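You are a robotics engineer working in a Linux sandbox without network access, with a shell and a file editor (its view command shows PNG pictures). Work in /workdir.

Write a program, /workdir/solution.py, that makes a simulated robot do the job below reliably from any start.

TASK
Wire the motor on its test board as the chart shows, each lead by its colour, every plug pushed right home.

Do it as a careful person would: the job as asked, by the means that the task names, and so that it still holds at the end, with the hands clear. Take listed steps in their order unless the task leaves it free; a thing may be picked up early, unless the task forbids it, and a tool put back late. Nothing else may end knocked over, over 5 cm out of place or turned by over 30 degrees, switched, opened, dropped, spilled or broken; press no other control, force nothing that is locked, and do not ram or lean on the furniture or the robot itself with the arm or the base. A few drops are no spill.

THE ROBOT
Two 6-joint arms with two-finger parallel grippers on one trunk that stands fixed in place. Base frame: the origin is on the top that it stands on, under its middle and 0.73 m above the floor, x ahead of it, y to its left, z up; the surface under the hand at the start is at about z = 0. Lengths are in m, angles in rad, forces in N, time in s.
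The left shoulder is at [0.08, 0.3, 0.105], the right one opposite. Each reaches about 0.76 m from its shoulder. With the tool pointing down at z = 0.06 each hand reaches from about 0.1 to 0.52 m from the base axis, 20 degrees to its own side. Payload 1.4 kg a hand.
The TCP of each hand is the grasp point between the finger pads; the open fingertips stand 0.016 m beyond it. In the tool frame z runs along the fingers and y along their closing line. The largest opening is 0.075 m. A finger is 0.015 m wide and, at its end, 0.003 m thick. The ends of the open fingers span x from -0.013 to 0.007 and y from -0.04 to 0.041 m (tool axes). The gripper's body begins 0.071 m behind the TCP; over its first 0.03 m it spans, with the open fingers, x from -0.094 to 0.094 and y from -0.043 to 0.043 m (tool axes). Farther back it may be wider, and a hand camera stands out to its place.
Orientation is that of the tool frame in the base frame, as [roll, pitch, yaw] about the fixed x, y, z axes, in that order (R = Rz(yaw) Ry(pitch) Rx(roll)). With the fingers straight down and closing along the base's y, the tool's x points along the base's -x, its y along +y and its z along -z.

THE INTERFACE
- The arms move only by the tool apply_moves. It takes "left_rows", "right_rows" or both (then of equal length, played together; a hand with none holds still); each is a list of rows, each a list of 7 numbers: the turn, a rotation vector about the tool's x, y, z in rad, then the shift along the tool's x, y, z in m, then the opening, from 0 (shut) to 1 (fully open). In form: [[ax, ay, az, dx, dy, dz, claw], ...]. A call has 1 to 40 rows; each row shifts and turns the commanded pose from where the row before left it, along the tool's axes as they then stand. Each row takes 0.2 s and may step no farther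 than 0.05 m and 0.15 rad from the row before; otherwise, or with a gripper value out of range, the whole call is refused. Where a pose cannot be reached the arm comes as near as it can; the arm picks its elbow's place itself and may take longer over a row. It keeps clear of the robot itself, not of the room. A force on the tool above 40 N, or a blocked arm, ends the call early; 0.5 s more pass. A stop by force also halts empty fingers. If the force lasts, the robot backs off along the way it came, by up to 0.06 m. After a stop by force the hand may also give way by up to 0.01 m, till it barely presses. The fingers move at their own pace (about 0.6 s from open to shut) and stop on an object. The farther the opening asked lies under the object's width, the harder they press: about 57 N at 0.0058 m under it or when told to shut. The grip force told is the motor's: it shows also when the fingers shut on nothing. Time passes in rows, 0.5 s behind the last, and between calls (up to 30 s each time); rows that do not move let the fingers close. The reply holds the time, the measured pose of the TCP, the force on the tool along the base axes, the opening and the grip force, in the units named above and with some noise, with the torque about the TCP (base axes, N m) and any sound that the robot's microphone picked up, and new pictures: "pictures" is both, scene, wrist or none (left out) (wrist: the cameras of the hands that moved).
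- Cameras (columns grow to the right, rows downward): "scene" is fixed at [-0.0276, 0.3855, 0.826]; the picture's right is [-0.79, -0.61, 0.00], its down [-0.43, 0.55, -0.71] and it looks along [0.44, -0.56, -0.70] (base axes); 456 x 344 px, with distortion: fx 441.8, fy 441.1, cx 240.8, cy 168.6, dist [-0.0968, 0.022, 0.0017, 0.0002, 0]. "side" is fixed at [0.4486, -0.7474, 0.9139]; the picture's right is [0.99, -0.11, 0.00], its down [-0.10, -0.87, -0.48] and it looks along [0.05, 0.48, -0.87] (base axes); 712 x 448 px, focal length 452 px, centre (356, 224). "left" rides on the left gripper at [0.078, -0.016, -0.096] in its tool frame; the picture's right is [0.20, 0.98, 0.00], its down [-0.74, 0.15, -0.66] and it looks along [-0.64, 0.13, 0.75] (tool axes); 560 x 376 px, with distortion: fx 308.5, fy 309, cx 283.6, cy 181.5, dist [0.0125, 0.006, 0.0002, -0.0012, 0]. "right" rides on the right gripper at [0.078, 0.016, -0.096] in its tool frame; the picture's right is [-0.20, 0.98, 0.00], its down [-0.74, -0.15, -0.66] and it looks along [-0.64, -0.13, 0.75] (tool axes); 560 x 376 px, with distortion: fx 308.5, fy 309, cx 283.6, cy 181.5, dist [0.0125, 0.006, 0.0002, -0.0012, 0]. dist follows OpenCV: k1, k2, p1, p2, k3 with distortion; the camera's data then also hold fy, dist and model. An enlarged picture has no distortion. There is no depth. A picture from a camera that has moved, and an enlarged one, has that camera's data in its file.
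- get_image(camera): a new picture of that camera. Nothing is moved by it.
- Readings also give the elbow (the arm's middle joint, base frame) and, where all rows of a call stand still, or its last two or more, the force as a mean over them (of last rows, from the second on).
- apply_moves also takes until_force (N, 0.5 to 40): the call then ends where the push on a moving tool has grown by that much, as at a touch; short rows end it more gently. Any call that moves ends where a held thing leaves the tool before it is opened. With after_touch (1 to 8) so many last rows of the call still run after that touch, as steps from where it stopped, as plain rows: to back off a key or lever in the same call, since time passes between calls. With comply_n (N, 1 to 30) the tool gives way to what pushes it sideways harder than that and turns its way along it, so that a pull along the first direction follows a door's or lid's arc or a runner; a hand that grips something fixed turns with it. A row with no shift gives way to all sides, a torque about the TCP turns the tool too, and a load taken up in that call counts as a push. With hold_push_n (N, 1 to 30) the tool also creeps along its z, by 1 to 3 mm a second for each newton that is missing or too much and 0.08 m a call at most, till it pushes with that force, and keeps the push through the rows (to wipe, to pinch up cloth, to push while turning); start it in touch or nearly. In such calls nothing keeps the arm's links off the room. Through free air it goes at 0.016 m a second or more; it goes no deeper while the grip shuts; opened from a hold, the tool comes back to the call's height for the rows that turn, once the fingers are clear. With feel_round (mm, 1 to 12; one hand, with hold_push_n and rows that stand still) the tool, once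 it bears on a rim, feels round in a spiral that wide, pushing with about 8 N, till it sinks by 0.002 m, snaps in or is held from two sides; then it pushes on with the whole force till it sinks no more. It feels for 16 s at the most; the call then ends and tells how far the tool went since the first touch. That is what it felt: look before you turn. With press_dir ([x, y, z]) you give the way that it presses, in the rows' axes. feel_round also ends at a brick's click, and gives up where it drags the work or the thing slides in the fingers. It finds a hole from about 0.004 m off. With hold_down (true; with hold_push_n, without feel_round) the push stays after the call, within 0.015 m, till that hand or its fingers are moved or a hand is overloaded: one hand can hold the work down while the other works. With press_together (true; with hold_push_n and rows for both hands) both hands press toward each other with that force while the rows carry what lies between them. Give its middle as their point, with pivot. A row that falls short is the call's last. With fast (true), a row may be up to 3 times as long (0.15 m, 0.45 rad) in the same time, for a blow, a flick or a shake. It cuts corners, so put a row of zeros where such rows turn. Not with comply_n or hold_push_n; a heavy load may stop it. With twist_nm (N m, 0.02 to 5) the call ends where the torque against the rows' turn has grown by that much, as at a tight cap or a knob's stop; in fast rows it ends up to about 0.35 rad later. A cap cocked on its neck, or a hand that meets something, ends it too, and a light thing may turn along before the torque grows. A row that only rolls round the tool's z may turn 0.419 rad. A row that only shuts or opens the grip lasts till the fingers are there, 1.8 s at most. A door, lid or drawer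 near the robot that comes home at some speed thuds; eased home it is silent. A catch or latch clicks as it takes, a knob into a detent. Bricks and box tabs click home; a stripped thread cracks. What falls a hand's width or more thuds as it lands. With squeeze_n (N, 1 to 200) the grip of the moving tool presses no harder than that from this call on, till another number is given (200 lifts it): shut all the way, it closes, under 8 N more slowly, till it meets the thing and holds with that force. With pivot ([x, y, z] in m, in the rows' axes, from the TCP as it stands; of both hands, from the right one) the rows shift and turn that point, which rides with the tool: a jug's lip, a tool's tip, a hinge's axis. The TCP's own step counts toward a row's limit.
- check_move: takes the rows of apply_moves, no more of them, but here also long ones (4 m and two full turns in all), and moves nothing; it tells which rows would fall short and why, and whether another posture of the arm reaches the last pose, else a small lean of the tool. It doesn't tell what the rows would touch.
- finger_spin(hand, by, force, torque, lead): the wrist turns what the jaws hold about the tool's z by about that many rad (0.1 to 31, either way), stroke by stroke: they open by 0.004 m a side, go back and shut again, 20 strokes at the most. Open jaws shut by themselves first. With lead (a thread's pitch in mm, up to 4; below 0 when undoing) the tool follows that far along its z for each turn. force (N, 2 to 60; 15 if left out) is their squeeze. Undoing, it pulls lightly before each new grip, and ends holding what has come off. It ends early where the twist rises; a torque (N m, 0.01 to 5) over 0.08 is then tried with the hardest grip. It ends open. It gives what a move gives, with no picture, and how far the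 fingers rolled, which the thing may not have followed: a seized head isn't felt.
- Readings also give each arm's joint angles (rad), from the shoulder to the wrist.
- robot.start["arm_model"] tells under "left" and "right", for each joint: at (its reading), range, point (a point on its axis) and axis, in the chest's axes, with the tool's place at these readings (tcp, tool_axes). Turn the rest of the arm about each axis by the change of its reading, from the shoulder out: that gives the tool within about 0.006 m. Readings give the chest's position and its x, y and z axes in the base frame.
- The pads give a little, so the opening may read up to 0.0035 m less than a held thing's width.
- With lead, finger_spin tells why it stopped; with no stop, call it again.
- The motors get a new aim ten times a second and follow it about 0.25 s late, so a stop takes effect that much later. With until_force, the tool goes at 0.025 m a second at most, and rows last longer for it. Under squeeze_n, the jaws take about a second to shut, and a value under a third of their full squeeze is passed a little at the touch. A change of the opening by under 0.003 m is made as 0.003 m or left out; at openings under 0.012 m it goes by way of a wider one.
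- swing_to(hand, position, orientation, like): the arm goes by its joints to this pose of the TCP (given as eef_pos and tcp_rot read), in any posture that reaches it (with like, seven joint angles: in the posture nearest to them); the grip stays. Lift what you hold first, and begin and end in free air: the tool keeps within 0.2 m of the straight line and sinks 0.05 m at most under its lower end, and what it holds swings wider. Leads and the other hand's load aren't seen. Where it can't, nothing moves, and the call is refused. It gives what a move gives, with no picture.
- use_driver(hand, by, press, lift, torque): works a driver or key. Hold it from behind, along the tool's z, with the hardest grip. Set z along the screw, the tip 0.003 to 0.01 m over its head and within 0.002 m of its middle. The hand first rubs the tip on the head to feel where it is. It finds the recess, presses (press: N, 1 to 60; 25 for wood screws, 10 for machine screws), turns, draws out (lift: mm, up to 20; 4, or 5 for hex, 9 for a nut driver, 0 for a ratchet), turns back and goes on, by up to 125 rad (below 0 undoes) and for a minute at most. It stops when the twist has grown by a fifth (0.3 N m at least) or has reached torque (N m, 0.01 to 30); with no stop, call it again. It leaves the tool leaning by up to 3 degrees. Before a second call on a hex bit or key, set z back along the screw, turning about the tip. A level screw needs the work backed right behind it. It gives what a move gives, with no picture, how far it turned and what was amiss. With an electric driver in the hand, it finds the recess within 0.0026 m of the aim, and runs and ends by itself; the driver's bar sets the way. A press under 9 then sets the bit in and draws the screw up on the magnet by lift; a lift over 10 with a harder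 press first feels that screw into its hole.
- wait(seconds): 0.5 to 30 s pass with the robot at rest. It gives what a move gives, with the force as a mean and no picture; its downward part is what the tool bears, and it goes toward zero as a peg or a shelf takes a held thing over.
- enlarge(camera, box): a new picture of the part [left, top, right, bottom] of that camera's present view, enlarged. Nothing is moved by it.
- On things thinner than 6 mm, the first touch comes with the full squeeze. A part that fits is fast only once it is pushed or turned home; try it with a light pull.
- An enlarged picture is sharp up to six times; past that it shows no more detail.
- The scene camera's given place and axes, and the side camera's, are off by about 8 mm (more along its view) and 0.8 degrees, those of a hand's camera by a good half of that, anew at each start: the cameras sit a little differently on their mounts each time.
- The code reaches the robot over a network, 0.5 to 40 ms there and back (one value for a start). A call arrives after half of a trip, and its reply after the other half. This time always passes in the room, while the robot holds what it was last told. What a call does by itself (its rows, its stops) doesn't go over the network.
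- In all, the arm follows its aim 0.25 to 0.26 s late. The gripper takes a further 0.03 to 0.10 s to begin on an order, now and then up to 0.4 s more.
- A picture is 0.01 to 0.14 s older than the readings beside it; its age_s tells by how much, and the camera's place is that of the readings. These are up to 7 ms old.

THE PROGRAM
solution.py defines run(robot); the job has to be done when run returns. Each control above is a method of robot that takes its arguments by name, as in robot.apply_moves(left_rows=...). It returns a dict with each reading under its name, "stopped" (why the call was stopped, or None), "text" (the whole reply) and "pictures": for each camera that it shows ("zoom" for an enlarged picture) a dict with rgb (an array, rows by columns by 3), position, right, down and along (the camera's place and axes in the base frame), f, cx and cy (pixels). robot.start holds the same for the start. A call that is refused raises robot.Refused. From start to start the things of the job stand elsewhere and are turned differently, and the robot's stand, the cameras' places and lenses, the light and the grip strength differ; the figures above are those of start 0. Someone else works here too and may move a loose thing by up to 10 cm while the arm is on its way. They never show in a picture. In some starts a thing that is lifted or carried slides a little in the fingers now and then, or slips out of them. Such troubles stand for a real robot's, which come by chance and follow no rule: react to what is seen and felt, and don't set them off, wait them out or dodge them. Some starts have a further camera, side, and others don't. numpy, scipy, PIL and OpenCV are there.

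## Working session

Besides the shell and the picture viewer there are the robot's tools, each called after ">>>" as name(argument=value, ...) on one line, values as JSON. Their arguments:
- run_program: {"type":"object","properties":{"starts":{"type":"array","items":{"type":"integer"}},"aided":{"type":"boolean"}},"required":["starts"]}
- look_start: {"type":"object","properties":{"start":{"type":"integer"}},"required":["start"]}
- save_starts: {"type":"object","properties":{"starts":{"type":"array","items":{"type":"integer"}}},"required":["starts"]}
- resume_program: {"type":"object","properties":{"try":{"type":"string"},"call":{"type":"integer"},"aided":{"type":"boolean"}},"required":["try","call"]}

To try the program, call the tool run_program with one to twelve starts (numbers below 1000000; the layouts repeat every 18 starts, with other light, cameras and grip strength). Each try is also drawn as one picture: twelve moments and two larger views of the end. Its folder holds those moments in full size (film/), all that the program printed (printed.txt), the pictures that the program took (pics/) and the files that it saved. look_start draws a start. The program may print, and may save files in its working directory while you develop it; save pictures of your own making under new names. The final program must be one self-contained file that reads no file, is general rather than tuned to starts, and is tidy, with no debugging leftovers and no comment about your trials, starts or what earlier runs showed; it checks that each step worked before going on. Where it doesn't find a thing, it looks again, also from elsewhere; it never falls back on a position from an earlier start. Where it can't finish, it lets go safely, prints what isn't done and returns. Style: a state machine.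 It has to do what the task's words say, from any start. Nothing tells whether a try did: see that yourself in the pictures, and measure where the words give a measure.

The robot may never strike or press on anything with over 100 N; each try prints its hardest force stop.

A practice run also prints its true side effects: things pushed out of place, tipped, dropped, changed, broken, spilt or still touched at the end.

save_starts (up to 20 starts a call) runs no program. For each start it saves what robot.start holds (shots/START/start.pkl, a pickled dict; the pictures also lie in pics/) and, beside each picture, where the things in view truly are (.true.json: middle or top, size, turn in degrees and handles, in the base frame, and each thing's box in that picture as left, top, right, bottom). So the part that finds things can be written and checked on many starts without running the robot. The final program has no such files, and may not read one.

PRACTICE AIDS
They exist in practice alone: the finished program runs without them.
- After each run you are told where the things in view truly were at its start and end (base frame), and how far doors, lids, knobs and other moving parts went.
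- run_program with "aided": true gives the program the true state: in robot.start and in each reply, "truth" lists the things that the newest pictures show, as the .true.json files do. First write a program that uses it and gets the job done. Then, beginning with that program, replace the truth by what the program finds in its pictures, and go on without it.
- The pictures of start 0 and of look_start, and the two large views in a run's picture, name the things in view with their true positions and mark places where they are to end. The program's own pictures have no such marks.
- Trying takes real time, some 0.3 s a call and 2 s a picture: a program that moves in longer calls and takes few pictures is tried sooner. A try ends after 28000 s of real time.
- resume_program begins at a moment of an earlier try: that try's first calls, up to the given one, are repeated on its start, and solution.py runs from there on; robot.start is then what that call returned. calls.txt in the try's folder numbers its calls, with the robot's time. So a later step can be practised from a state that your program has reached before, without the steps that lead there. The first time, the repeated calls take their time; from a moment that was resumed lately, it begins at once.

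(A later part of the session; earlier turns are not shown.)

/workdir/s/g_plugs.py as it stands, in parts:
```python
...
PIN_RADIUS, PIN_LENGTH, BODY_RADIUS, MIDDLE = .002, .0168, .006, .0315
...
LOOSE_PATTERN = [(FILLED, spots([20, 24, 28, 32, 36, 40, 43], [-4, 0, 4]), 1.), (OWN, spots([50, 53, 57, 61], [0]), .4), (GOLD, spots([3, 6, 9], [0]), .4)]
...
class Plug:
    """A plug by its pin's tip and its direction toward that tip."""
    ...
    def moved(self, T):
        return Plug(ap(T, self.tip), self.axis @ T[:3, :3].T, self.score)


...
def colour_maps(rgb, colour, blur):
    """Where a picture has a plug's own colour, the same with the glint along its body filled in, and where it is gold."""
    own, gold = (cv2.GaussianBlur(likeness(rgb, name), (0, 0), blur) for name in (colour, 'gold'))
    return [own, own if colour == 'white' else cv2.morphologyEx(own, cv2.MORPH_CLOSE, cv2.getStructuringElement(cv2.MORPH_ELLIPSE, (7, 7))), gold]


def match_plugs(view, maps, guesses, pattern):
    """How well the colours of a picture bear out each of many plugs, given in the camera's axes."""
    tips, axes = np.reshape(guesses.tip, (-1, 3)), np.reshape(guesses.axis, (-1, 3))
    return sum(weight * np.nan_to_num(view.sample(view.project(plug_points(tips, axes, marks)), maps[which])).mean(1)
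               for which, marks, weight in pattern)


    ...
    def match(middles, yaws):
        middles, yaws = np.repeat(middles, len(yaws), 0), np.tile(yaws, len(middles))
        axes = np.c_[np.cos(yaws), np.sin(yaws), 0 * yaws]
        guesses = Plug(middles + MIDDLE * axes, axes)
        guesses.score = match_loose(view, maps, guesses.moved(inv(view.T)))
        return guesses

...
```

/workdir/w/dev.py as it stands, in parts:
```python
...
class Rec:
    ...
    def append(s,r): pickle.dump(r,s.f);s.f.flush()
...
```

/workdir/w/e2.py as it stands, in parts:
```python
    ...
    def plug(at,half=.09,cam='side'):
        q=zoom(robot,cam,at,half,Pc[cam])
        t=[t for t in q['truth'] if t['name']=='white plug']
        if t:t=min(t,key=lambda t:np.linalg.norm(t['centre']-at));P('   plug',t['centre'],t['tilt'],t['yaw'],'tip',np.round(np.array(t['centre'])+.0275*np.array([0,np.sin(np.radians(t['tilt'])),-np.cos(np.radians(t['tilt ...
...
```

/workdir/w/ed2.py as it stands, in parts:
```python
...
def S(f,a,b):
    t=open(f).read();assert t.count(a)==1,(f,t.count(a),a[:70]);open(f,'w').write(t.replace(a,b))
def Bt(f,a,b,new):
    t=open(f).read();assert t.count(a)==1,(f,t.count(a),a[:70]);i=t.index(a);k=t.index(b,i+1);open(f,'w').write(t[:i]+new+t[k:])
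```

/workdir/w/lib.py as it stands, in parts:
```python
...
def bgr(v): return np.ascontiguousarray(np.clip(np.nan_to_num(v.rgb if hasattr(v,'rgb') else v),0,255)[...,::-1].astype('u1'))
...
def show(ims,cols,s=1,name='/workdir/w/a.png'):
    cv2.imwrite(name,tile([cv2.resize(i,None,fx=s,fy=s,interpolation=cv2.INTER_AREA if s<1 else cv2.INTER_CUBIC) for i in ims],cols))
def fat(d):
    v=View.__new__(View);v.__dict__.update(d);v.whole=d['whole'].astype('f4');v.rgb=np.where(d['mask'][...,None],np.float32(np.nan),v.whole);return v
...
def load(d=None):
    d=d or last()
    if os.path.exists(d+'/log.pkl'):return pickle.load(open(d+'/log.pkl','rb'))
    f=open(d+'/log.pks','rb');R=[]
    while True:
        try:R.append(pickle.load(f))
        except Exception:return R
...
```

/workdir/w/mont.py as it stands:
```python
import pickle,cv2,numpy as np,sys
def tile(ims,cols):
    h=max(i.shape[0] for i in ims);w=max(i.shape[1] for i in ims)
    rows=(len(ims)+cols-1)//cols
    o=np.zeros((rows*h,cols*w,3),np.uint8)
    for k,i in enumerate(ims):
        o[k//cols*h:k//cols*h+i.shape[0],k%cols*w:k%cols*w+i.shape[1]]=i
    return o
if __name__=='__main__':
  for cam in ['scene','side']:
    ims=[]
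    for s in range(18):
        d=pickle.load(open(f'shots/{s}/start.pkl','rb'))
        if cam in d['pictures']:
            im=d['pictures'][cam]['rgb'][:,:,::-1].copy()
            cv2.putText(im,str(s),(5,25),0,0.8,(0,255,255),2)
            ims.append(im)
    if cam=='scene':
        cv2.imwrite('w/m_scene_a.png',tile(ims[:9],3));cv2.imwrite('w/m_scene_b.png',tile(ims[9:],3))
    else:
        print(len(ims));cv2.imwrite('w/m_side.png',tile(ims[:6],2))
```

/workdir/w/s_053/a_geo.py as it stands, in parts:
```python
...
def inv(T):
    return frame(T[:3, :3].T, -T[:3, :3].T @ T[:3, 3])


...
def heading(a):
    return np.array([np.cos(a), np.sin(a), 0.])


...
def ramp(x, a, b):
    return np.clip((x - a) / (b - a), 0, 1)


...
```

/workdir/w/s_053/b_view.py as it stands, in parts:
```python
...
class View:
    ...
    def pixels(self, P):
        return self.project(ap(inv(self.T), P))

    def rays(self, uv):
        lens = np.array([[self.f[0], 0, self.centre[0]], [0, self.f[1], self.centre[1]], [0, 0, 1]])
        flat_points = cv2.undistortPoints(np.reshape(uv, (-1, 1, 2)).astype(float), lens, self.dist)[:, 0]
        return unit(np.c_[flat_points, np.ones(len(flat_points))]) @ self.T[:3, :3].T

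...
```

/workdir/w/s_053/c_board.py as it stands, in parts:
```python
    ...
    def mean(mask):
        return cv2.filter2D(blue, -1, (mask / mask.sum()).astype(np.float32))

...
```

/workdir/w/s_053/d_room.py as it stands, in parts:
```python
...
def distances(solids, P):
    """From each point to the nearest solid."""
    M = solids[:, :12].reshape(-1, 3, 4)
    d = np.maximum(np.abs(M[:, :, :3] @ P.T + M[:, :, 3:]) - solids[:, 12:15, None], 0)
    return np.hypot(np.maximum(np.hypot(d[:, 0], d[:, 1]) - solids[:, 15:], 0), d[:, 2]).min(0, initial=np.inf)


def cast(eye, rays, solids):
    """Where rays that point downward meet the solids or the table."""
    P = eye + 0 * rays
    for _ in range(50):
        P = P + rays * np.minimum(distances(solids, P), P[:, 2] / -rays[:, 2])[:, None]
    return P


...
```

```bash
cd /workdir; cat s/h_plans.py; cat w/t68.py w/mk.sh w/dev.py w/lib.py w/ed2.py
```

```text
# ------------------------------------------------------------------- plans
GRIP_BACK, DEEP_GRIP, LEAD_REACH = .038, .033, .3
OPEN_TO_LOOK, OPEN_TO_PASS = .045, .028
WORK_ANGLE, STEEPEST_GRIP, UPRIGHT_ANGLE, WALL_HEIGHT = rad(29), rad(50), rad(12), .028
INWARD = 1.55
CAMERA_STALK = np.array([(.087, 0, -.106), (.06, 0, -.11)])


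def held_plug(angle, ahead=GRIP_BACK):
    axis = np.array([np.sin(angle), 0, np.cos(angle)])
    return Plug(GRIP_POINT + ahead * axis, axis)


def plug_balls(plug):
    return np.c_[plug.at(np.array([.003, .023, .033, .043])), [.003, .007, .007, .007]]


def plug_solid(plug):
    middle = plug.at(MIDDLE)
    return solid(flat(*middle[:2], bearing(plug.axis)), (-.02, .028, 0, 0), middle[2] + .004, rounding=.005)


def camera_pose(arm, target, side, tilt, distance):
    """The tool's pose that has `target` in the picture a little above the fingertips."""
    R = attitude(side, tilt)
    return frame(R, target - R @ (distance * unit([-.4, 0, .92]) + arm.mount[:3, 3]))


class Sight:
    """Spots that are to be seen, best from a `distance` and with the view at an `angle` to a `normal`, past some `screens`."""

    def __init__(self, spots, screens, distance, angle=0., normal=UP):
        self.spots, self.screens, self.distance, self.angle, self.normal = spots, np.array(screens), distance, angle, normal
        self.weights = np.ones(len(spots))

    def quality(self, arm, T, screened=True):
        """How well the hand's camera sees each spot when the tool has the pose T."""
        camera = T @ arm.mount
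        uv, lines = arm.lens.project(ap(inv(camera), self.spots)), camera[:3, 3] - self.spots
        plain = arm.lens.holds(uv, 30) & ~np.isnan(arm.lens.sample(uv[None])[0, :, 0])
        if screened:
            along = self.spots + np.multiply.outer(np.linspace(.06, .8, 15), lines)
            plain &= distances(self.screens, along.reshape(-1, 3)).reshape(15, -1).min(0) > 0
        far, askew = np.linalg.norm(lines, axis=1) / self.distance - 1, np.arccos(np.clip(unit(lines) @ self.normal, -1, 1)) - self.angle
        return plain * np.exp(-(far / .6) ** 2 - (askew / .9) ** 2)

    def vantage(self, arm, solids, used):
        """Joint angles for the look that shows the most, away from the eyes already `used`; None if there are none."""
        def worth(q, screened=True):
            T = arm.pose(q)
            apart = min([np.linalg.norm(ap(T, arm.mount[:3, 3]) - eye) for eye in used] + [.12])
            return self.weights @ self.quality(arm, T, screened) * (.04 + apart) / (12 + np.linalg.norm(q - arm.q))

        rng, options = np.random.default_rng(len(used)), []
        for spot in rng.choice(self.spots, 1500, p=self.weights / self.weights.sum()):
            target = spot + rng.normal(0, .12 * self.distance, 3)
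            T = camera_pose(arm, target, bearing(arm.base - target) + rng.uniform(-2, 2), rng.uniform(-.7, .9), self.distance * rng.uniform(.7, 1.5))
            options.append(arm.reach(T, .08) if T[2, 3] > .09 else None)
        options = (q for q in options if q is not None and q[0] * np.sign(arm.base[1]) > -INWARD)
        options = sorted(options, key=partial(worth, screened=False), reverse=True)
        return max(islice((q for q in options if arm.room(q, solids, OPEN_TO_LOOK) > .025), 20), key=worth, default=None)


class Grasp:
    """A way to take a lying plug: its pin toward the camera (+1) or away (-1), and the tool's skew, roll and tilt."""

    def __init__(self, way, skew, roll, tilt):
        self.way, self.skew, self.roll, self.tilt = way, rad(skew), rad(roll), rad(tilt)
        self.square = abs(roll) <= 15 and abs(skew) <= 12 and abs(tilt) <= 35
        self.cost = np.interp(abs(roll), [0, 20, 35], [0, 30, 130]) + .7 * abs(tilt + 5) + 1.2 * abs(skew)
        self.cost += 35 * (way < 0) + 15 * (tilt > 15) + 70 * (not self.square)
        self.gap = OPEN_TO_PASS + (.012 + .013 * abs(np.sin(self.skew))) / np.cos(self.skew) - .012

    def pose(self, plug):
        along = bearing(plug.axis) + self.skew
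        R = rotv(heading(along) * self.roll) @ attitude(along + np.pi * (self.way < 0), self.tilt)
        return frame(R, plug.at(GRIP_BACK) - R @ GRIP_POINT)


GRASPS = sorted((Grasp(way, skew, roll, tilt) for way in (1, -1) for skew in range(-48, 49, 12) for roll in range(-35, 36, 5)
                 for tilt in range(-35, 46, 5)), key=lambda grasp: grasp.cost)


def plan_grasp(arm, plug, solids, failed=(), chosen=None):
    """The best way for this arm to take a lying plug, and its cost; or None.

    Tool poses like those that have `failed` cost more, and the way already `chosen` less."""
    plug = Plug(plug.tip + max(BODY_RADIUS - plug.at(GRIP_BACK)[2], 0) * UP, plug.axis)
    least, enough = (-.003, 0) if plug.at(GRIP_BACK)[2] > .02 else (.002, .009)
    best = (None, np.inf)
    for grasp in [chosen, *GRASPS] if chosen else GRASPS:
        if grasp.cost >= best[1]:
            break
        T = grasp.pose(plug)
        q = arm.reach(T, .05)
        if q is not None and arm.reach(shifted(T, -.03 * T[:3, 2])) is not None:
            room = arm.room(q, solids, grasp.gap, -.02)
            alike = sum(np.linalg.norm(D[:3, 3]) < .02 and np.linalg.norm(logr(D[:3, :3])) < rad(20) for D in (inv(T) @ F for F in failed))
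            if room > least:
                cost = grasp.cost + 12000 * max(enough - room, 0) + 30 * alike - 25 * (grasp is chosen)
                best = min(best, (grasp, cost), key=lambda option: option[1])
    return best


class Rearing:
    """Turning a held plug about its tip, which rests at `spot` on a wall that lies ahead along `toward`.

    The plug's lean from the vertical goes from `lean` to UPRIGHT_ANGLE, the tool's tilt from `tilt` to `last_tilt`."""

    def __init__(self, spot, toward, held, angle, steepest):
        self.spot, self.toward, self.last_tilt = spot, toward, angle - UPRIGHT_ANGLE
        self.length = (held.tip - GRIP_POINT) @ held.axis - PIN_RADIUS
        self.lean = min(grip_angle(held) - self.last_tilt, steepest)
        self.tilt = grip_angle(held) - self.lean

    def pose(self, lean, tilt):
        """The hand rises a little faster than the arc, so that the tip slides up the wall and does not jam."""
        R, rise = attitude(bearing(self.toward), tilt), .006 * (self.lean - lean)
        return frame(R, self.spot + rise * UP + self.length * (UP * np.cos(lean) - self.toward * np.sin(lean)) - R @ GRIP_POINT)

    def poses(self):
        return [self.pose(lean, self.tilt) for lean in (self.lean, min(self.lean, rad(35)))] + [self.pose(UPRIGHT_ANGLE, self.last_tilt)]


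def hook_risk(T, cables):
    """How near the hand's camera comes to the cables, whose loops would catch on its stalk; 0 if it stays well away."""
    return max(1 - distances(cables, ap(T, CAMERA_STALK)).min() / .07, 0) ** 2


def plan_rearing(arm, held, angle, B, solids, cables, anchor):
    """The best place on a block's outer wall for rearing the held plug to a grip `angle`, in reach of the lead's `anchor`; or None."""
    sites = [(x, y, turn) for x, turn, block in ((BLOCKS[0][0], 0, BLOCKS[0]), (BLOCKS[2][1], np.pi, BLOCKS[2]))
             for y in np.arange(block[2] + .016, block[3] - .015, .011)]
    sites += [(x, block[2], np.pi / 2) for block in BLOCKS for x in np.arange(block[0] + .016, block[1] - .015, .012)]
    options, here = [], arm.T[:3, 3]
    for x, y, turn in sites:
        spot = ap(B, [x, y, WALL_HEIGHT] - PIN_RADIUS * heading(turn))
        if anchor is not None and np.linalg.norm(spot - anchor) > LEAD_REACH - .05:
            continue
        zones = cables if anchor is None else np.r_[cables, [post(np.eye(4), anchor + .06 * unit(spot - anchor), .008, .16)]]
        for skew, steepest in product(rad([0, -13, 13, -26, 26]), rad([66, 72])):
            rearing = Rearing(spot, B[:3, :3] @ heading(turn + skew), held, angle, steepest)
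            poses = rearing.poses()
            cost = .25 * np.linalg.norm(spot - here) + .6 * skew ** 2 + .3 * steepest + max(hook_risk(T, zones) for T in poses)
            cost += 1.5 * max(ap(inv(B) @ poses[-1], CAMERA_STALK[0])[1], -.085) + 3 * max(.24 - np.linalg.norm((poses[0][:3, 3] - arm.base)[:2]), 0)
            options.append((cost, rearing))
    best = (np.inf, None)
    for cost, rearing in sorted(options, key=lambda option: option[0]):
        if cost > best[0]:
            break
        way = [arm.reach(T, .06) for T in rearing.poses()]
        if all(q is not None for q in way):
            room = min(arm.room(q, solids, laden=False) for q in way)
            if room > .001:
                best = min(best, (cost + 8 * max(.008 - room, 0), rearing), key=lambda option: option[0])
    return best[1]


def plugging_pose(held, hole, up, side):
    """The tool's pose that has the held plug along `up` with its tip at `hole`, and the camera toward the bearing `side`."""
    R = attitude(side, grip_angle(held))
    R = rotv(np.cross(R @ held.axis, -up)) @ R
    return frame(R, hole - R @ held.tip)


def plan_plugging(arm, held, hole, solids, cables, jammed):
    """The cost of putting the held plug into a socket, endless if it is held too much askew for that, and the camera's bearing.

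    Bearings like those at which the plug has `jammed` cost more."""
    best = (np.inf, None)
    for turn in rad(np.arange(-100, 101, 10)):
        side = bearing(arm.base - hole) + turn
        poses = [plugging_pose(held, hole + height * UP, UP, side) for height in (.03, -PIN_LENGTH)]
        way = [arm.reach(T, margin) for T, margin in zip(poses, (.04, .07))]
        if all(q is not None for q in way):
            bend = arm.bend(way[1], held.tip, -28 * UP)
            balls, count = arm.balls(way[1] + .8 * bend, 0)
            room = min(arm.room(way[1], solids, OPEN_TO_PASS, laden=False), arm.own_room(balls[:count]))
            cost = .7 * abs(turn) + 100 * max(.015 - room, 0) + 2 * np.linalg.norm(bend[3:]) + 4 * hook_risk(poses[1], cables)
            cost += sum(.5 * np.exp(-(wrap(side - old) / .3) ** 2) for old in jammed)
            if room > .001 and cost < best[0] and (Q_LOW < way[1] + bend).all() and (way[1] + bend < Q_HIGH).all():
                best = (cost, side)
    return best
exec(open('/workdir/w/lib.py').read())
R=pickle.load(open('white40.pkl','rb'));tr=np.array([[.252,-.079,.006],[.264,-.084,.006]])
for n,r in enumerate(R):
    if r['tag']=='lying':continue
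    v=fat(r['v']);B=r['B'];sup=np.array(board_solids(B));scr=np.array(chart_solids(r['C'])[:1]+[post(B,SOCKETS[k],BODY_RADIUS,.09) for k in r['seated'] if k!=r['socket']])
    ps=find_loose(v,'white',sup,scr)
    vis=not np.isnan(v.sample(v.pixels(tr[None]))).any()
    print(n,'VIS' if vis else '   ',*[f"{p.score:.2f} "+('T%.0f/%.0f'%(1000*np.linalg.norm(p.at(MIDDLE)-tr,axis=1).min(),deg(bearing(p.axis))) if np.linalg.norm(p.at(MIDDLE)-tr,axis=1).min()<.025 else 'f%.0f'%(1000*distances(sup,p.at(MIDDLE)[None])[0])) for p in ps if p.score>1.1],sep=' | ')
#!/bin/bash
cd /workdir; cat s/*.py w/dev.py "$@" > solution.py


# ======================= DEV ONLY
import pickle,time,traceback,re
STOP=7;LIMIT=2500;CALLS=[];AIMS=[]
np.set_printoptions(precision=3,suppress=True,linewidth=190)
LOG=open('log.txt','w');LAST=[None];TROUBLES=[];FILM=[0]
def P(*a): print(*a,file=LOG,flush=True)
class Rec:
    f=open('log.pks','wb')
    def append(s,r): pickle.dump(r,s.f);s.f.flush()
REC=Rec()
def save(): pickle.dump((CALLS,AIMS),open('calls.pkl','wb'))
_send=Arm.send
def _send2(self,*a,**k):
    r=_send(self,*a,**k);self.aim is None or AIMS.append((self.robot.calls,self.aim.copy(),self.read.copy(),self.spring.copy(),self.lag.copy()));return r
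Arm.send=_send2
def slim(v):
    d=dict(v.__dict__);d['mask']=np.isnan(v.rgb[...,0]);d['whole']=v.whole.astype('u1');del d['rgb'];return d
_look=Arm.look
def _look2(self,*a,**k):
    LAST[0]=_look(self,*a,**k);return LAST[0]
Arm.look=_look2
def keep(tag,job,**k):
    a=job.arm;REC.append(dict(tag=tag,v=slim(LAST[0]),mount=a.mount,T=a.T,span=a.span,B=job.B,C=job.C,colour=getattr(job,'colour',None),socket=getattr(job,'socket',None),seated=dict(job.seated),hand=a.hand,**k))
def film(job,half=.48):
    r=job.robot;cam='side' if 'side' in r.start['pictures'] and job.worker.hand=='right' else 'scene'
    v=View(r.start['pictures'][cam]);pt=ap(job.B,[0,0,.05]);u,w=v.pixels(pt);h=min(v.f[0]*half/np.linalg.norm(pt-v.T[:3,3]),v.size[0]/2);H=h*2/3
    u=np.clip(u,h,v.size[0]-h);w=np.clip(w,H,v.size[1]-H)
    im=np.asarray(r.enlarge(camera=cam,box=[int(u-h),int(w-H),int(u+h),int(w+H)])['pictures']['zoom']['rgb']).astype('u1')
    import sys
    REC.append(dict(tag='film',im=im,text=f"{FILM[0]} {sys._getframe(1).f_code.co_name} {getattr(job,'socket','')}"));FILM[0]+=1
class Counted:
    def __init__(s,r): s.r=r;s.calls=0;s.start=r.start;s.Refused=r.Refused
    def __getattr__(s,n):
        f=getattr(s.r,n)
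        def g(**k):
            s.calls+=1;r=f(**k)
            if n not in('get_image','enlarge','check_move'):
                odd=[l for l in r['text'].split('\n') if l.split(':')[0] not in r]
                CALLS.append((s.calls,n,{a:(len(b) if 'rows' in a else b) for a,b in k.items()},odd,{a:b for a,b in r.items() if a not in('text','pictures')}))
            return r
        return g
_run=run
def run(robot):
    try:_run(Counted(robot))
    except Exception:P(traceback.format_exc())
    finally:P('cpu',time.process_time());save()
import glob,pickle,json,sys,os,time
sys.path.insert(0,'/workdir/w')
for f in sorted(glob.glob('/workdir/s/*.py')):exec(compile(open(f).read(),f,'exec'))
from mont import tile
np.set_printoptions(precision=4,suppress=True,linewidth=170)
def truth(s,name):
    out=[]
    for f in glob.glob(f'/workdir/shots/{s}/pics/*.true.json'):
        for t in json.load(open(f))['things']:
            if t['name']==name and all(t['centre']!=o['centre'] for o in out):out.append(t)
    return out
def bgr(v): return np.ascontiguousarray(np.clip(np.nan_to_num(v.rgb if hasattr(v,'rgb') else v),0,255)[...,::-1].astype('u1'))
def dots(im,uv,c,r=1):
    for u in np.reshape(uv,(-1,2)):
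        if np.abs(u).max()<3000:cv2.circle(im,tuple((u*16).astype(int)),r*16,c,-1,cv2.LINE_AA,4)
def show(ims,cols,s=1,name='/workdir/w/a.png'):
    cv2.imwrite(name,tile([cv2.resize(i,None,fx=s,fy=s,interpolation=cv2.INTER_AREA if s<1 else cv2.INTER_CUBIC) for i in ims],cols))
def fat(d):
    v=View.__new__(View);v.__dict__.update(d);v.whole=d['whole'].astype('f4');v.rgb=np.where(d['mask'][...,None],np.float32(np.nan),v.whole);return v
def last(): return sorted(glob.glob('/workdir/runs/*'))[-1]
def load(d=None):
    d=d or last()
    if os.path.exists(d+'/log.pkl'):return pickle.load(open(d+'/log.pkl','rb'))
    f=open(d+'/log.pks','rb');R=[]
    while True:
        try:R.append(pickle.load(f))
        except Exception:return R
def label(im,t): cv2.putText(im,str(t),(4,18),0,.6,(0,255,255),2);return im
A='../s/e_arm.py';H='../s/h_plans.py';J='../s/i_job.py';G='../s/g_plugs.py'
def S(f,a,b):
    t=open(f).read();assert t.count(a)==1,(f,t.count(a),a[:70]);open(f,'w').write(t.replace(a,b))
def Bt(f,a,b,new):
    t=open(f).read();assert t.count(a)==1,(f,t.count(a),a[:70]);i=t.index(a);k=t.index(b,i+1);open(f,'w').write(t[:i]+new+t[k:])
```

```bash
cd /workdir/w; python3 t68.py 2>&1 | head -80; cat t62.py; cat f.py
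```

```text
0 |     | 1.13 f6
1 |     | 1.14 f550
2 |    
3 | VIS
4 |     | 1.11 f6
5 |    
6 |     | 1.10 f6
7 |    
8 | VIS | 1.27 f11 | 1.23 f4 | 1.18 f4 | 1.16 f0 | 1.15 f6
9 | VIS | 1.22 f6 | 1.19 f6 | 1.18 f101
10 |    
11 |     | 1.21 f431
12 |     | 1.32 f28
13 |    
14 | VIS | 1.13 f6
16 | VIS | 1.14 T6/74 | 1.14 f88 | 1.13 f3 | 1.13 f4
17 |     | 1.17 f6 | 1.10 f404
18 | VIS | 1.21 f6 | 1.14 f6 | 1.14 f187
19 | VIS
20 |    
21 |    
22 |    
23 | VIS | 1.26 f6
24 | VIS
25 |    
26 |    
27 |     | 1.17 f5
28 |     | 1.22 f151
29 |    
30 |    
31 |    
32 |     | 1.12 f533
33 |     | 1.10 f6
34 |    
35 | VIS | 1.18 T7/76
36 |    
37 | VIS | 1.14 f303
38 |     | 1.16 f242 | 1.15 f4
39 |    
40 | VIS | 1.22 f6
41 | VIS | 1.31 f11 | 1.16 f10 | 1.12 f6
42 |     | 1.12 f6
43 |    
44 | VIS | 1.25 f6 | 1.13 T7/-73
47 | VIS | 1.50 T2/79 | 1.12 T4/62
48 | VIS
49 |    
50 | VIS | 1.14 f6 | 1.12 T6/91
51 | VIS
52 | VIS | 1.23 f6 | 1.21 f6 | 1.15 f0
53 |     | 1.28 f6 | 1.17 f6
54 | VIS
55 |     | 1.15 f6 | 1.11 f6
56 |    
57 |    
58 |    
59 |     | 1.18 f6
exec(open('/workdir/w/lib.py').read())
new=find_loose
for d in sorted(glob.glob('/workdir/runs/049*')):
    try:R=load(d)
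    except Exception as e:continue
    n=-1
    for r,l in zip(R,R[1:]):
        if l['tag']!='lying':continue
        n+=1
        v=fat(r['v']);B=r['B'];sup=np.array(board_solids(B));scr=np.array(chart_solids(r['C'])[:1]+[post(B,SOCKETS[k],BODY_RADIUS,.09) for k in r['seated'] if k!=r['socket']])
        rough=Plug(*l['rough']);fit=Plug(*l['fit']);t=time.time()
        ps=[p for p in new(v,r['colour'],sup,scr) if p.score>1.2];t=time.time()-t
        old=[Plug(*x) for x in r['loose'][r['colour']]]
        near=lambda ps:min(ps,key=lambda p:np.linalg.norm(p.at(MIDDLE)-fit.at(MIDDLE)),default=None)
        def ds(p):return 'none' if p is None else '%.2f d%2.0f a%4.0f p%3.0f'%(p.score,1000*np.linalg.norm(p.at(MIDDLE)-fit.at(MIDDLE)),deg(wrap(bearing(p.axis)-bearing(fit.axis))),deg(np.arcsin(p.axis[2])))
        pz=[]
        print(d[-7:],n,r['colour'],'fitp%3.0f'%deg(fit.axis[2]),'| old',ds(near(old)),'| new',ds(near(ps)),'| zoom',ds(near([p for p in pz if p.score>1.])),'%.1fs'%t,flush=True)
    del R
# f.py run tag(s) cols scale [first [count]]
exec(open('/workdir/w/lib.py').read())
a=sys.argv;d=last() if a[1]=='-' else sorted(glob.glob(f'/workdir/runs/{a[1]}*'))[0];R=[r for r in load(d) if r['tag'] in a[2].split(',')]
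sel=list(enumerate(R))
if len(a)>5:
    sel=[sel[int(i)] for i in a[5].split(',') if i] if ',' in a[5] else sel[int(a[5]):][:int(a[6]) if len(a)>6 else 99]
ims=[]
for n,r in sel:
    if 'im' in r:ims.append(label(np.ascontiguousarray(r['im'][...,::-1]),r['text']));continue
    v=fat(r['v']);im=bgr(v.whole)
    for c,ps in r.get('loose',{}).items():
        for tip,ax,sc in ps:
            uv=v.pixels(np.array([tip,tip-.055*ax]));dots(im,uv[0],(0,255,255),2);dots(im,uv[1],(255,0,255),2);cv2.putText(im,f'{c[:2]}{sc:.1f}',tuple(uv[1].astype(int)),0,.45,(0,255,255),1)
    if 'held' in r:
        p=Plug(*r['held']).moved(inv(r['mount']));dots(im,v.project(plug_points(p.tip,p.axis,plug_edges()[0])),(0,255,255))
    if 'fit' in r:
        p=Plug(*r['fit']).moved(inv(v.T));dots(im,v.project(plug_points(p.tip,p.axis,plug_edges()[0])),(0,255,255))
    if r.get('CB') is not None:dots(im,v.project(ap(r['CB'],EDGE)),(255,0,255))
    ims.append(label(im,f"{n} {r['tag']} {r['socket']}"))
print(d,len(R));show(ims,int(a[3]),float(a[4]))
```

```bash
cd /workdir/w; cat > t69.py <<'E'
exec(open('/workdir/w/lib.py').read())
R=pickle.load(open('white40.pkl','rb'));tr=np.array([[.252,-.079,.006],[.264,-.084,.006]])
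ims=[]
for n in (3,9,18,47):
    r=R[n];v=fat(r['v']);u,w=v.pixels(tr.mean(0)).astype(int)
    m=colour_maps(v.rgb,'white',.7)
    u=np.clip(u,70,490);w=np.clip(w,70,306)
    ims+=[bgr(v)[w-70:w+70,u-70:u+70],np.repeat((m[0]*255).astype('u1')[...,None],3,2)[w-70:w+70,u-70:u+70],np.repeat((m[2]*255).astype('u1')[...,None],3,2)[w-70:w+70,u-70:u+70]]
show(ims,6,2)
E
python3 t69.py
```

```text
(no output)
```

View /workdir/w/a.png

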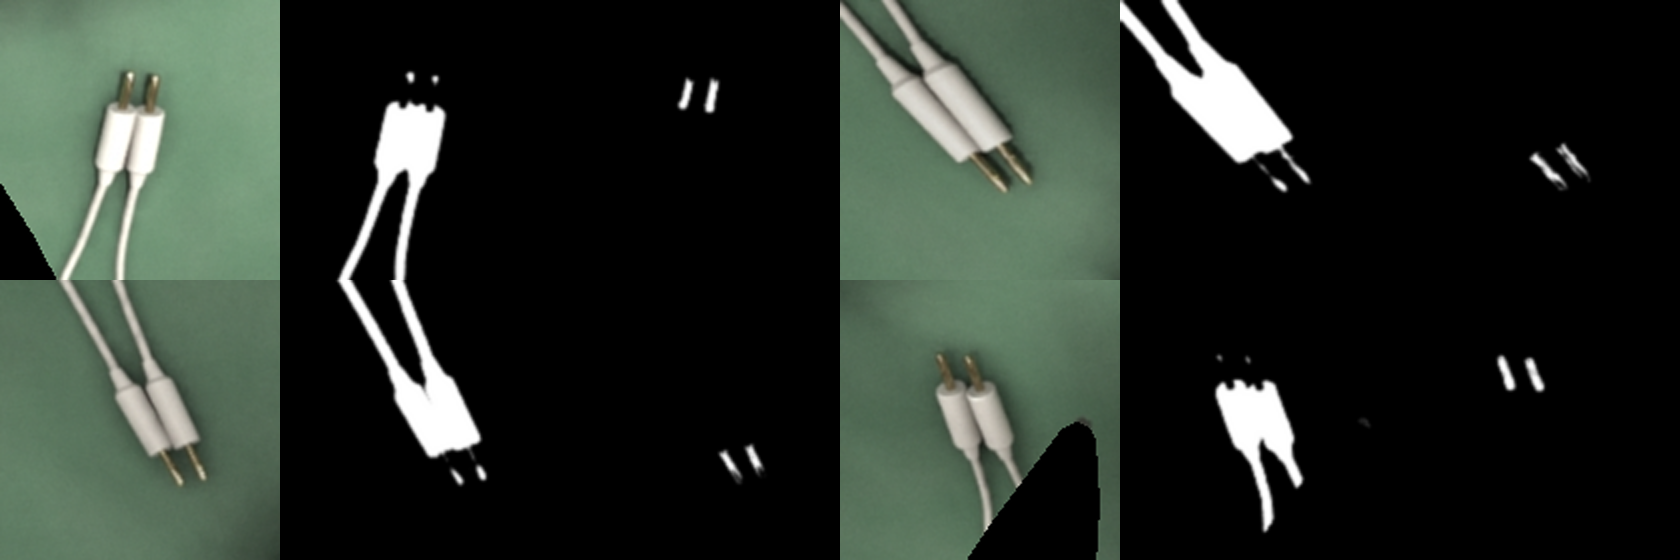

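```bash
cd /workdir/w; cat > e.py <<'E'
from ed2 import *
Bt(G,"    rays = rays[(girth > .55)","    if not len(middles):",'''    kept = np.flatnonzero((girth > .55) & (girth < 2.5) & (rays[:, 2] < -.2))
    kept = kept[::1 + len(kept) // 500]
    hits = cast(eye, rays[kept], np.r_[supports, screens])
    plain = (distances(screens, hits) > .002) & (np.linalg.norm(hits - eye, axis=1) < .7)
    middles, kept = (hits + rays[kept] * BODY_RADIUS / rays[kept, 2:])[plain], kept[plain]
    seams = middles[girth[kept] > 1.4][::2]
    middles = np.concatenate([middles, *(seams + BODY_RADIUS * heading(a) for a in np.arange(6) * np.pi / 3)])
''')
E
python3 e.py; time python3 t68.py 2>&1 | head -80
```

```text
0 |     | 1.12 f6
1 |     | 1.14 f550
Traceback (most recent call last):
  File "/workdir/w/t68.py", line 6, in <module>
    ps=find_loose(v,'white',sup,scr)
  File "/workdir/s/g_plugs.py", line 105, in find_loose
    rough, plugs = match(middles, rad(np.arange(0, 360, 10))), []
                   ~~~~~^^^^^^^^^^^^^^^^^^^^^^^^^^^^^^^^^^^^^
  File "/workdir/s/g_plugs.py", line 102, in match
    guesses.score = match_loose(view, maps, guesses.moved(inv(view.T)))
                    ~~~~~~~~~~~^^^^^^^^^^^^^^^^^^^^^^^^^^^^^^^^^^^^^^^^
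  File "/workdir/s/g_plugs.py", line 73, in match_loose
    own, left, right, past_left, past_right = (match_plugs(view, maps, guesses, pattern) for pattern in (LOOSE_PATTERN, *FLANKS, *PAST_A_TWIN))
    ^^^^^^^^^^^^^^^^^^^^^^^^^^^^^^^^^^^^^^^
  File "/workdir/s/g_plugs.py", line 73, in <genexpr>
    own, left, right, past_left, past_right = (match_plugs(view, maps, guesses, pattern) for pattern in (LOOSE_PATTERN, *FLANKS, *PAST_A_TWIN))
                                               ~~~~~~~~~~~^^^^^^^^^^^^^^^^^^^^^^^^^^^^^^
  File "/workdir/s/g_plugs.py", line 67, in match_plugs
    return sum(weight * np.nan_to_num(view.sample(view.project(plug_points(tips, axes, marks)), maps[which])).mean(1)
  File "/workdir/s/g_plugs.py", line 67, in <genexpr>
    return sum(weight * np.nan_to_num(view.sample(view.project(plug_points(tips, axes, marks)), maps[which])).mean(1)
                                      ~~~~~~~~~~~^^^^^^^^^^^^^^^^^^^^^^^^^^^^^^^^^^^^^^^^^^^^^^^^^^^^^^^^^^^
  File "/workdir/s/b_view.py", line 47, in sample
    return cv2.remap(self.rgb if image is None else image, uv[..., 0], uv[..., 1], cv2.INTER_LINEAR,
           ~~~~~~~~~^^^^^^^^^^^^^^^^^^^^^^^^^^^^^^^^^^^^^^^^^^^^^^^^^^^^^^^^^^^^^^^^^^^^^^^^^^^^^^^^
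cv2.error: OpenCV(4.12.0) /io/opencv/modules/imgproc/src/imgwarp.cpp:1713: error: (-215:Assertion failed) dst.cols < SHRT_MAX && dst.rows < SHRT_MAX && src.cols < SHRT_MAX && src.rows < SHRT_MAX in function 'remap'

real	0m2.388s
user	0m2.273s
sys	0m0.297s
```

```bash
cd /workdir/w; cat > e.py <<'E'
from ed2 import *
S(G,"    rough, plugs = match(middles, rad","    rough, plugs = match(middles[::1 + len(middles) // 900], rad")
E
python3 e.py; time python3 t68.py 2>&1 | head -80
```

```text
0 |     | 1.12 f6
1 |     | 1.14 f550
2 |    
3 | VIS | 1.55 T5/79 | 1.52 T6/73
4 |     | 1.11 f6
5 |    
6 |     | 1.10 f6
7 |    
8 | VIS | 1.34 T4/71 | 1.32 T4/78 | 1.27 f11 | 1.23 f4 | 1.18 f4
9 | VIS | 1.46 T7/74 | 1.45 T6/78 | 1.22 f6 | 1.19 f6 | 1.18 f101
10 |    
11 |     | 1.21 f431
12 |     | 1.32 f28
13 |    
14 | VIS | 1.45 T4/80 | 1.16 f6 | 1.16 T1/79 | 1.13 f6
16 | VIS | 1.14 T6/74 | 1.13 f3 | 1.13 f4
17 |     | 1.17 f6 | 1.15 f6 | 1.10 f404
18 | VIS | 1.45 T8/73 | 1.42 T6/79 | 1.21 f6 | 1.14 f187
19 | VIS | 1.51 T1/73 | 1.38 T1/78 | 1.10 f6
20 |    
21 |     | 1.22 f6
22 |    
23 | VIS | 1.26 f6
24 | VIS | 1.55 T3/79 | 1.53 T3/73 | 1.17 f6
25 |    
26 |    
27 |     | 1.17 f4
28 |     | 1.22 f151
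29 |    
30 |    
31 |    
32 |     | 1.12 f533
33 |     | 1.10 f6
34 |    
35 | VIS | 1.19 T7/76
36 |    
37 | VIS | 1.48 T2/74 | 1.47 T2/79 | 1.14 f303
38 |     | 1.16 f242 | 1.15 f6
39 |     | 1.17 f22
40 | VIS | 1.35 T3/73 | 1.33 T3/79 | 1.22 f6
41 | VIS | 1.31 f11 | 1.16 f10 | 1.12 f6
42 |     | 1.12 f6
43 |    
44 | VIS | 1.37 T3/80 | 1.25 f6
47 | VIS | 1.57 T3/74 | 1.55 T3/79
48 | VIS | 1.48 T4/72 | 1.39 T4/77
49 |    
50 | VIS | 1.46 T2/74 | 1.45 T1/79 | 1.21 f6 | 1.14 f6
51 | VIS | 1.28 f6 | 1.20 T3/68
52 | VIS | 1.35 T5/70 | 1.34 T4/79 | 1.23 f6 | 1.21 f6 | 1.15 f0
53 |     | 1.28 f6 | 1.17 f6
54 | VIS | 1.50 T2/79 | 1.44 T3/73
55 |     | 1.18 f6 | 1.15 f6 | 1.14 f6 | 1.11 f6
56 |    
57 |    
58 |    
59 |     | 1.18 f6
real	0m22.594s
user	0m21.659s
sys	0m1.021s
```

```bash
cd /workdir/w; cat > e.py <<'E'
from ed2 import *
Bt(G,"        unmistakable =","        free &=",'''        plug = Plug(fine.tip[best].mean(0), fine.axis[best].mean(0), fine.score.max())
        if middle[0] > 0 and distances(supports, middle[None])[0] > .02:
            pin = match_plugs(view, maps, plug.moved(inv(view.T)), LOOSE_PATTERN[-1:])[0]
            plug.score += .22 * (ramp(pin, .08, .2) if colour == 'white' else 1)
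        plugs.append(plug)
''')
E
python3 e.py; time python3 t68.py 2>&1 | grep -v '|    $' | head -80; cp t62.txt t62_old.txt;  python3 t62.py > t62.txt; cut -d'|' -f1,3 t62.txt > /tmp/n; cut -d'|' -f1,3 t62_old.txt > /tmp/o; wc -l /tmp/n; diff /tmp/o /tmp/n | head -60
```

```text
0 |     | 1.12 f6
1 |     | 1.14 f550
3 | VIS | 1.77 T5/79 | 1.74 T6/73
4 |     | 1.11 f6
6 |     | 1.10 f6
7 |     | 1.14 f32 | 1.12 f32 | 1.11 f31
8 | VIS | 1.56 T4/71 | 1.46 T4/78 | 1.27 f11 | 1.23 f4 | 1.18 f4
9 | VIS | 1.68 T7/74 | 1.67 T6/78 | 1.22 f6 | 1.19 f6 | 1.18 f101
11 |     | 1.21 f431
12 |     | 1.54 f28
14 | VIS | 1.67 T4/80 | 1.38 T1/79 | 1.16 f6 | 1.13 f6
16 | VIS | 1.14 T6/74 | 1.13 f3 | 1.13 f4
17 |     | 1.17 f6 | 1.15 f6 | 1.10 f404
18 | VIS | 1.67 T8/73 | 1.64 T6/79 | 1.21 f6 | 1.14 f187
19 | VIS | 1.73 T1/73 | 1.60 T1/78 | 1.10 f6
21 |     | 1.22 f6
23 | VIS | 1.26 f6 | 1.10 T9/110
24 | VIS | 1.77 T3/79 | 1.75 T3/73 | 1.17 f6
27 |     | 1.17 f4
28 |     | 1.22 f151
32 |     | 1.12 f533
33 |     | 1.10 f6
35 | VIS | 1.19 T7/76
37 | VIS | 1.70 T2/74 | 1.69 T2/79 | 1.14 f303
38 |     | 1.16 f242 | 1.15 f6
39 |     | 1.17 f22
40 | VIS | 1.57 T3/73 | 1.50 T3/79 | 1.22 f6
41 | VIS | 1.31 f11 | 1.16 f10 | 1.12 f6
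42 |     | 1.12 f6
44 | VIS | 1.59 T3/80 | 1.25 f6
47 | VIS | 1.79 T3/74 | 1.77 T3/79
48 | VIS | 1.70 T4/72 | 1.61 T4/77
50 | VIS | 1.68 T2/74 | 1.67 T1/79 | 1.21 f6 | 1.14 f6
51 | VIS | 1.42 T3/68 | 1.28 f6 | 1.11 T2/80
52 | VIS | 1.57 T5/70 | 1.55 T4/79 | 1.23 f6 | 1.21 f6 | 1.15 f0
53 |     | 1.28 f6 | 1.17 f6
54 | VIS | 1.72 T2/79 | 1.66 T3/73
55 |     | 1.18 f6 | 1.15 f6 | 1.14 f6 | 1.11 f6
59 |     | 1.18 f6
379 /tmp/n
27,30c27,30
< start21 26 white fitp  2 | new 1.68 d 2 a   1 p  0 
< start21 27 white fitp  1 | new 1.59 d 1 a  -1 p  0 
< start21 28 white fitp  3 | new 1.61 d 3 a   1 p  0 
< start21 29 white fitp  4 | new 1.58 d 2 a  -0 p  0 
---
> start21 26 white fitp  2 | new 1.90 d 2 a   1 p  0 
> start21 27 white fitp  1 | new 1.81 d 1 a  -1 p  0 
> start21 28 white fitp  3 | new 1.83 d 3 a   1 p  0 
> start21 29 white fitp  4 | new 1.78 d 2 a  -0 p  0 
58,61c58,61
< start25 27 white fitp  1 | new 1.78 d 0 a  -0 p  0 
< start25 28 white fitp  1 | new 1.75 d 1 a   1 p  0 
< start25 29 white fitp  2 | new 1.55 d 3 a   2 p  0 
< start25 30 white fitp  2 | new 1.53 d 3 a   1 p  0 
---
> start25 27 white fitp  1 | new 2.00 d 0 a  -0 p  0 
> start25 28 white fitp  1 | new 1.97 d 1 a   1 p  0 
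> start25 29 white fitp  2 | new 1.77 d 3 a   2 p  0 
> start25 30 white fitp  2 | new 1.75 d 3 a   1 p  0 
88,97c88,97
< start26 26 white fitp  0 | new 1.70 d 1 a  -0 p  0 
< start26 27 white fitp  0 | new 1.67 d 2 a  -0 p  0 
< start26 28 white fitp -6 | new 1.75 d 7 a  -1 p  0 
< start26 29 white fitp  0 | new 1.72 d 6 a   1 p  0 
< start26 30 white fitp  1 | new 1.60 d11 a   1 p  0 
< start26 31 white fitp  0 | new 1.71 d 6 a   0 p  0 
< start26 32 white fitp -2 | new 1.68 d 8 a   0 p  0 
< start26 33 white fitp -2 | new 1.68 d 5 a   1 p  0 
< start26 34 white fitp-13 | new 1.70 d 7 a   0 p  0 
< start26 35 white fitp-13 | new 1.61 d 7 a  -0 p  0 
---
> start26 26 white fitp  0 | new 1.92 d 1 a  -0 p  0 
> start26 27 white fitp  0 | new 1.89 d 2 a  -0 p  0 
> start26 28 white fitp -6 | new 1.97 d 7 a  -1 p  0 
> start26 29 white fitp  0 | new 1.94 d 6 a   1 p  0 
> start26 30 white fitp  1 | new 1.82 d11 a   1 p  0 
> start26 31 white fitp  0 | new 1.93 d 6 a   0 p  0 
> start26 32 white fitp -2 | new 1.90 d 8 a   0 p  0 
> start26 33 white fitp -2 | new 1.90 d 5 a   1 p  0 
> start26 34 white fitp-13 | new 1.92 d 7 a   0 p  0 
> start26 35 white fitp-13 | new 1.83 d 7 a  -0 p  0 
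118,119c118,119
< start27 20 red fitp  0 | new 1.72 d 2 a  -2 p  0 
< start27 21 red fitp -3 | new 1.73 d 1 a  -1 p  0 
---
> start27 20 red fitp  0 | new 1.76 d 2 a  -2 p  0 
> start27 21 red fitp -3 | new 1.76 d 1 a  -0 p  0 
129,134c129,134
< start27 31 white fitp  3 | new 1.67 d 4 a  -1 p  0 
< start27 32 white fitp  1 | new 1.58 d 3 a  -0 p  0 
< start27 33 white fitp  0 | new 1.59 d 6 a   0 p  0 
< start27 34 white fitp  0 | new 1.70 d 7 a   0 p  0 
< start27 35 white fitp  4 | new 1.71 d 5 a   1 p  0 
< start27 36 white fitp  3 | new 1.70 d 5 a   1 p  0 
---
> start27 31 white fitp  3 | new 1.89 d 4 a  -1 p  0 
> start27 32 white fitp  1 | new 1.80 d 3 a  -0 p  0 
> start27 33 white fitp  0 | new 1.80 d 6 a   0 p  0 
> start27 34 white fitp  0 | new 1.92 d 7 a   0 p  0 
real	0m22.606s
user	0m21.679s
sys	0m1.098s
```

```bash
cd /workdir/w; python3 - <<'E'
import re
o=open('t62_old.txt').read().split('\n');n=open('t62.txt').read().split('\n')
for a,b in zip(o,n):
    if not a:continue
    A=a.split('|')[2];B=b.split('|')[2]
    pa=re.findall(r'-?\d+\.?\d*',A);pb=re.findall(r'-?\d+\.?\d*',B)
    if len(pa)!=len(pb) or pa and (abs(float(pa[1])-float(pb[1]))>3 or abs(float(pa[2])-float(pb[2]))>8 or float(pb[0])<float(pa[0])-.05):print(a.split('|')[0],A,'->',B)
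E
python3 f.py 053_start82 held 5 .55
```

```text
/workdir/runs/053_start82 32
```

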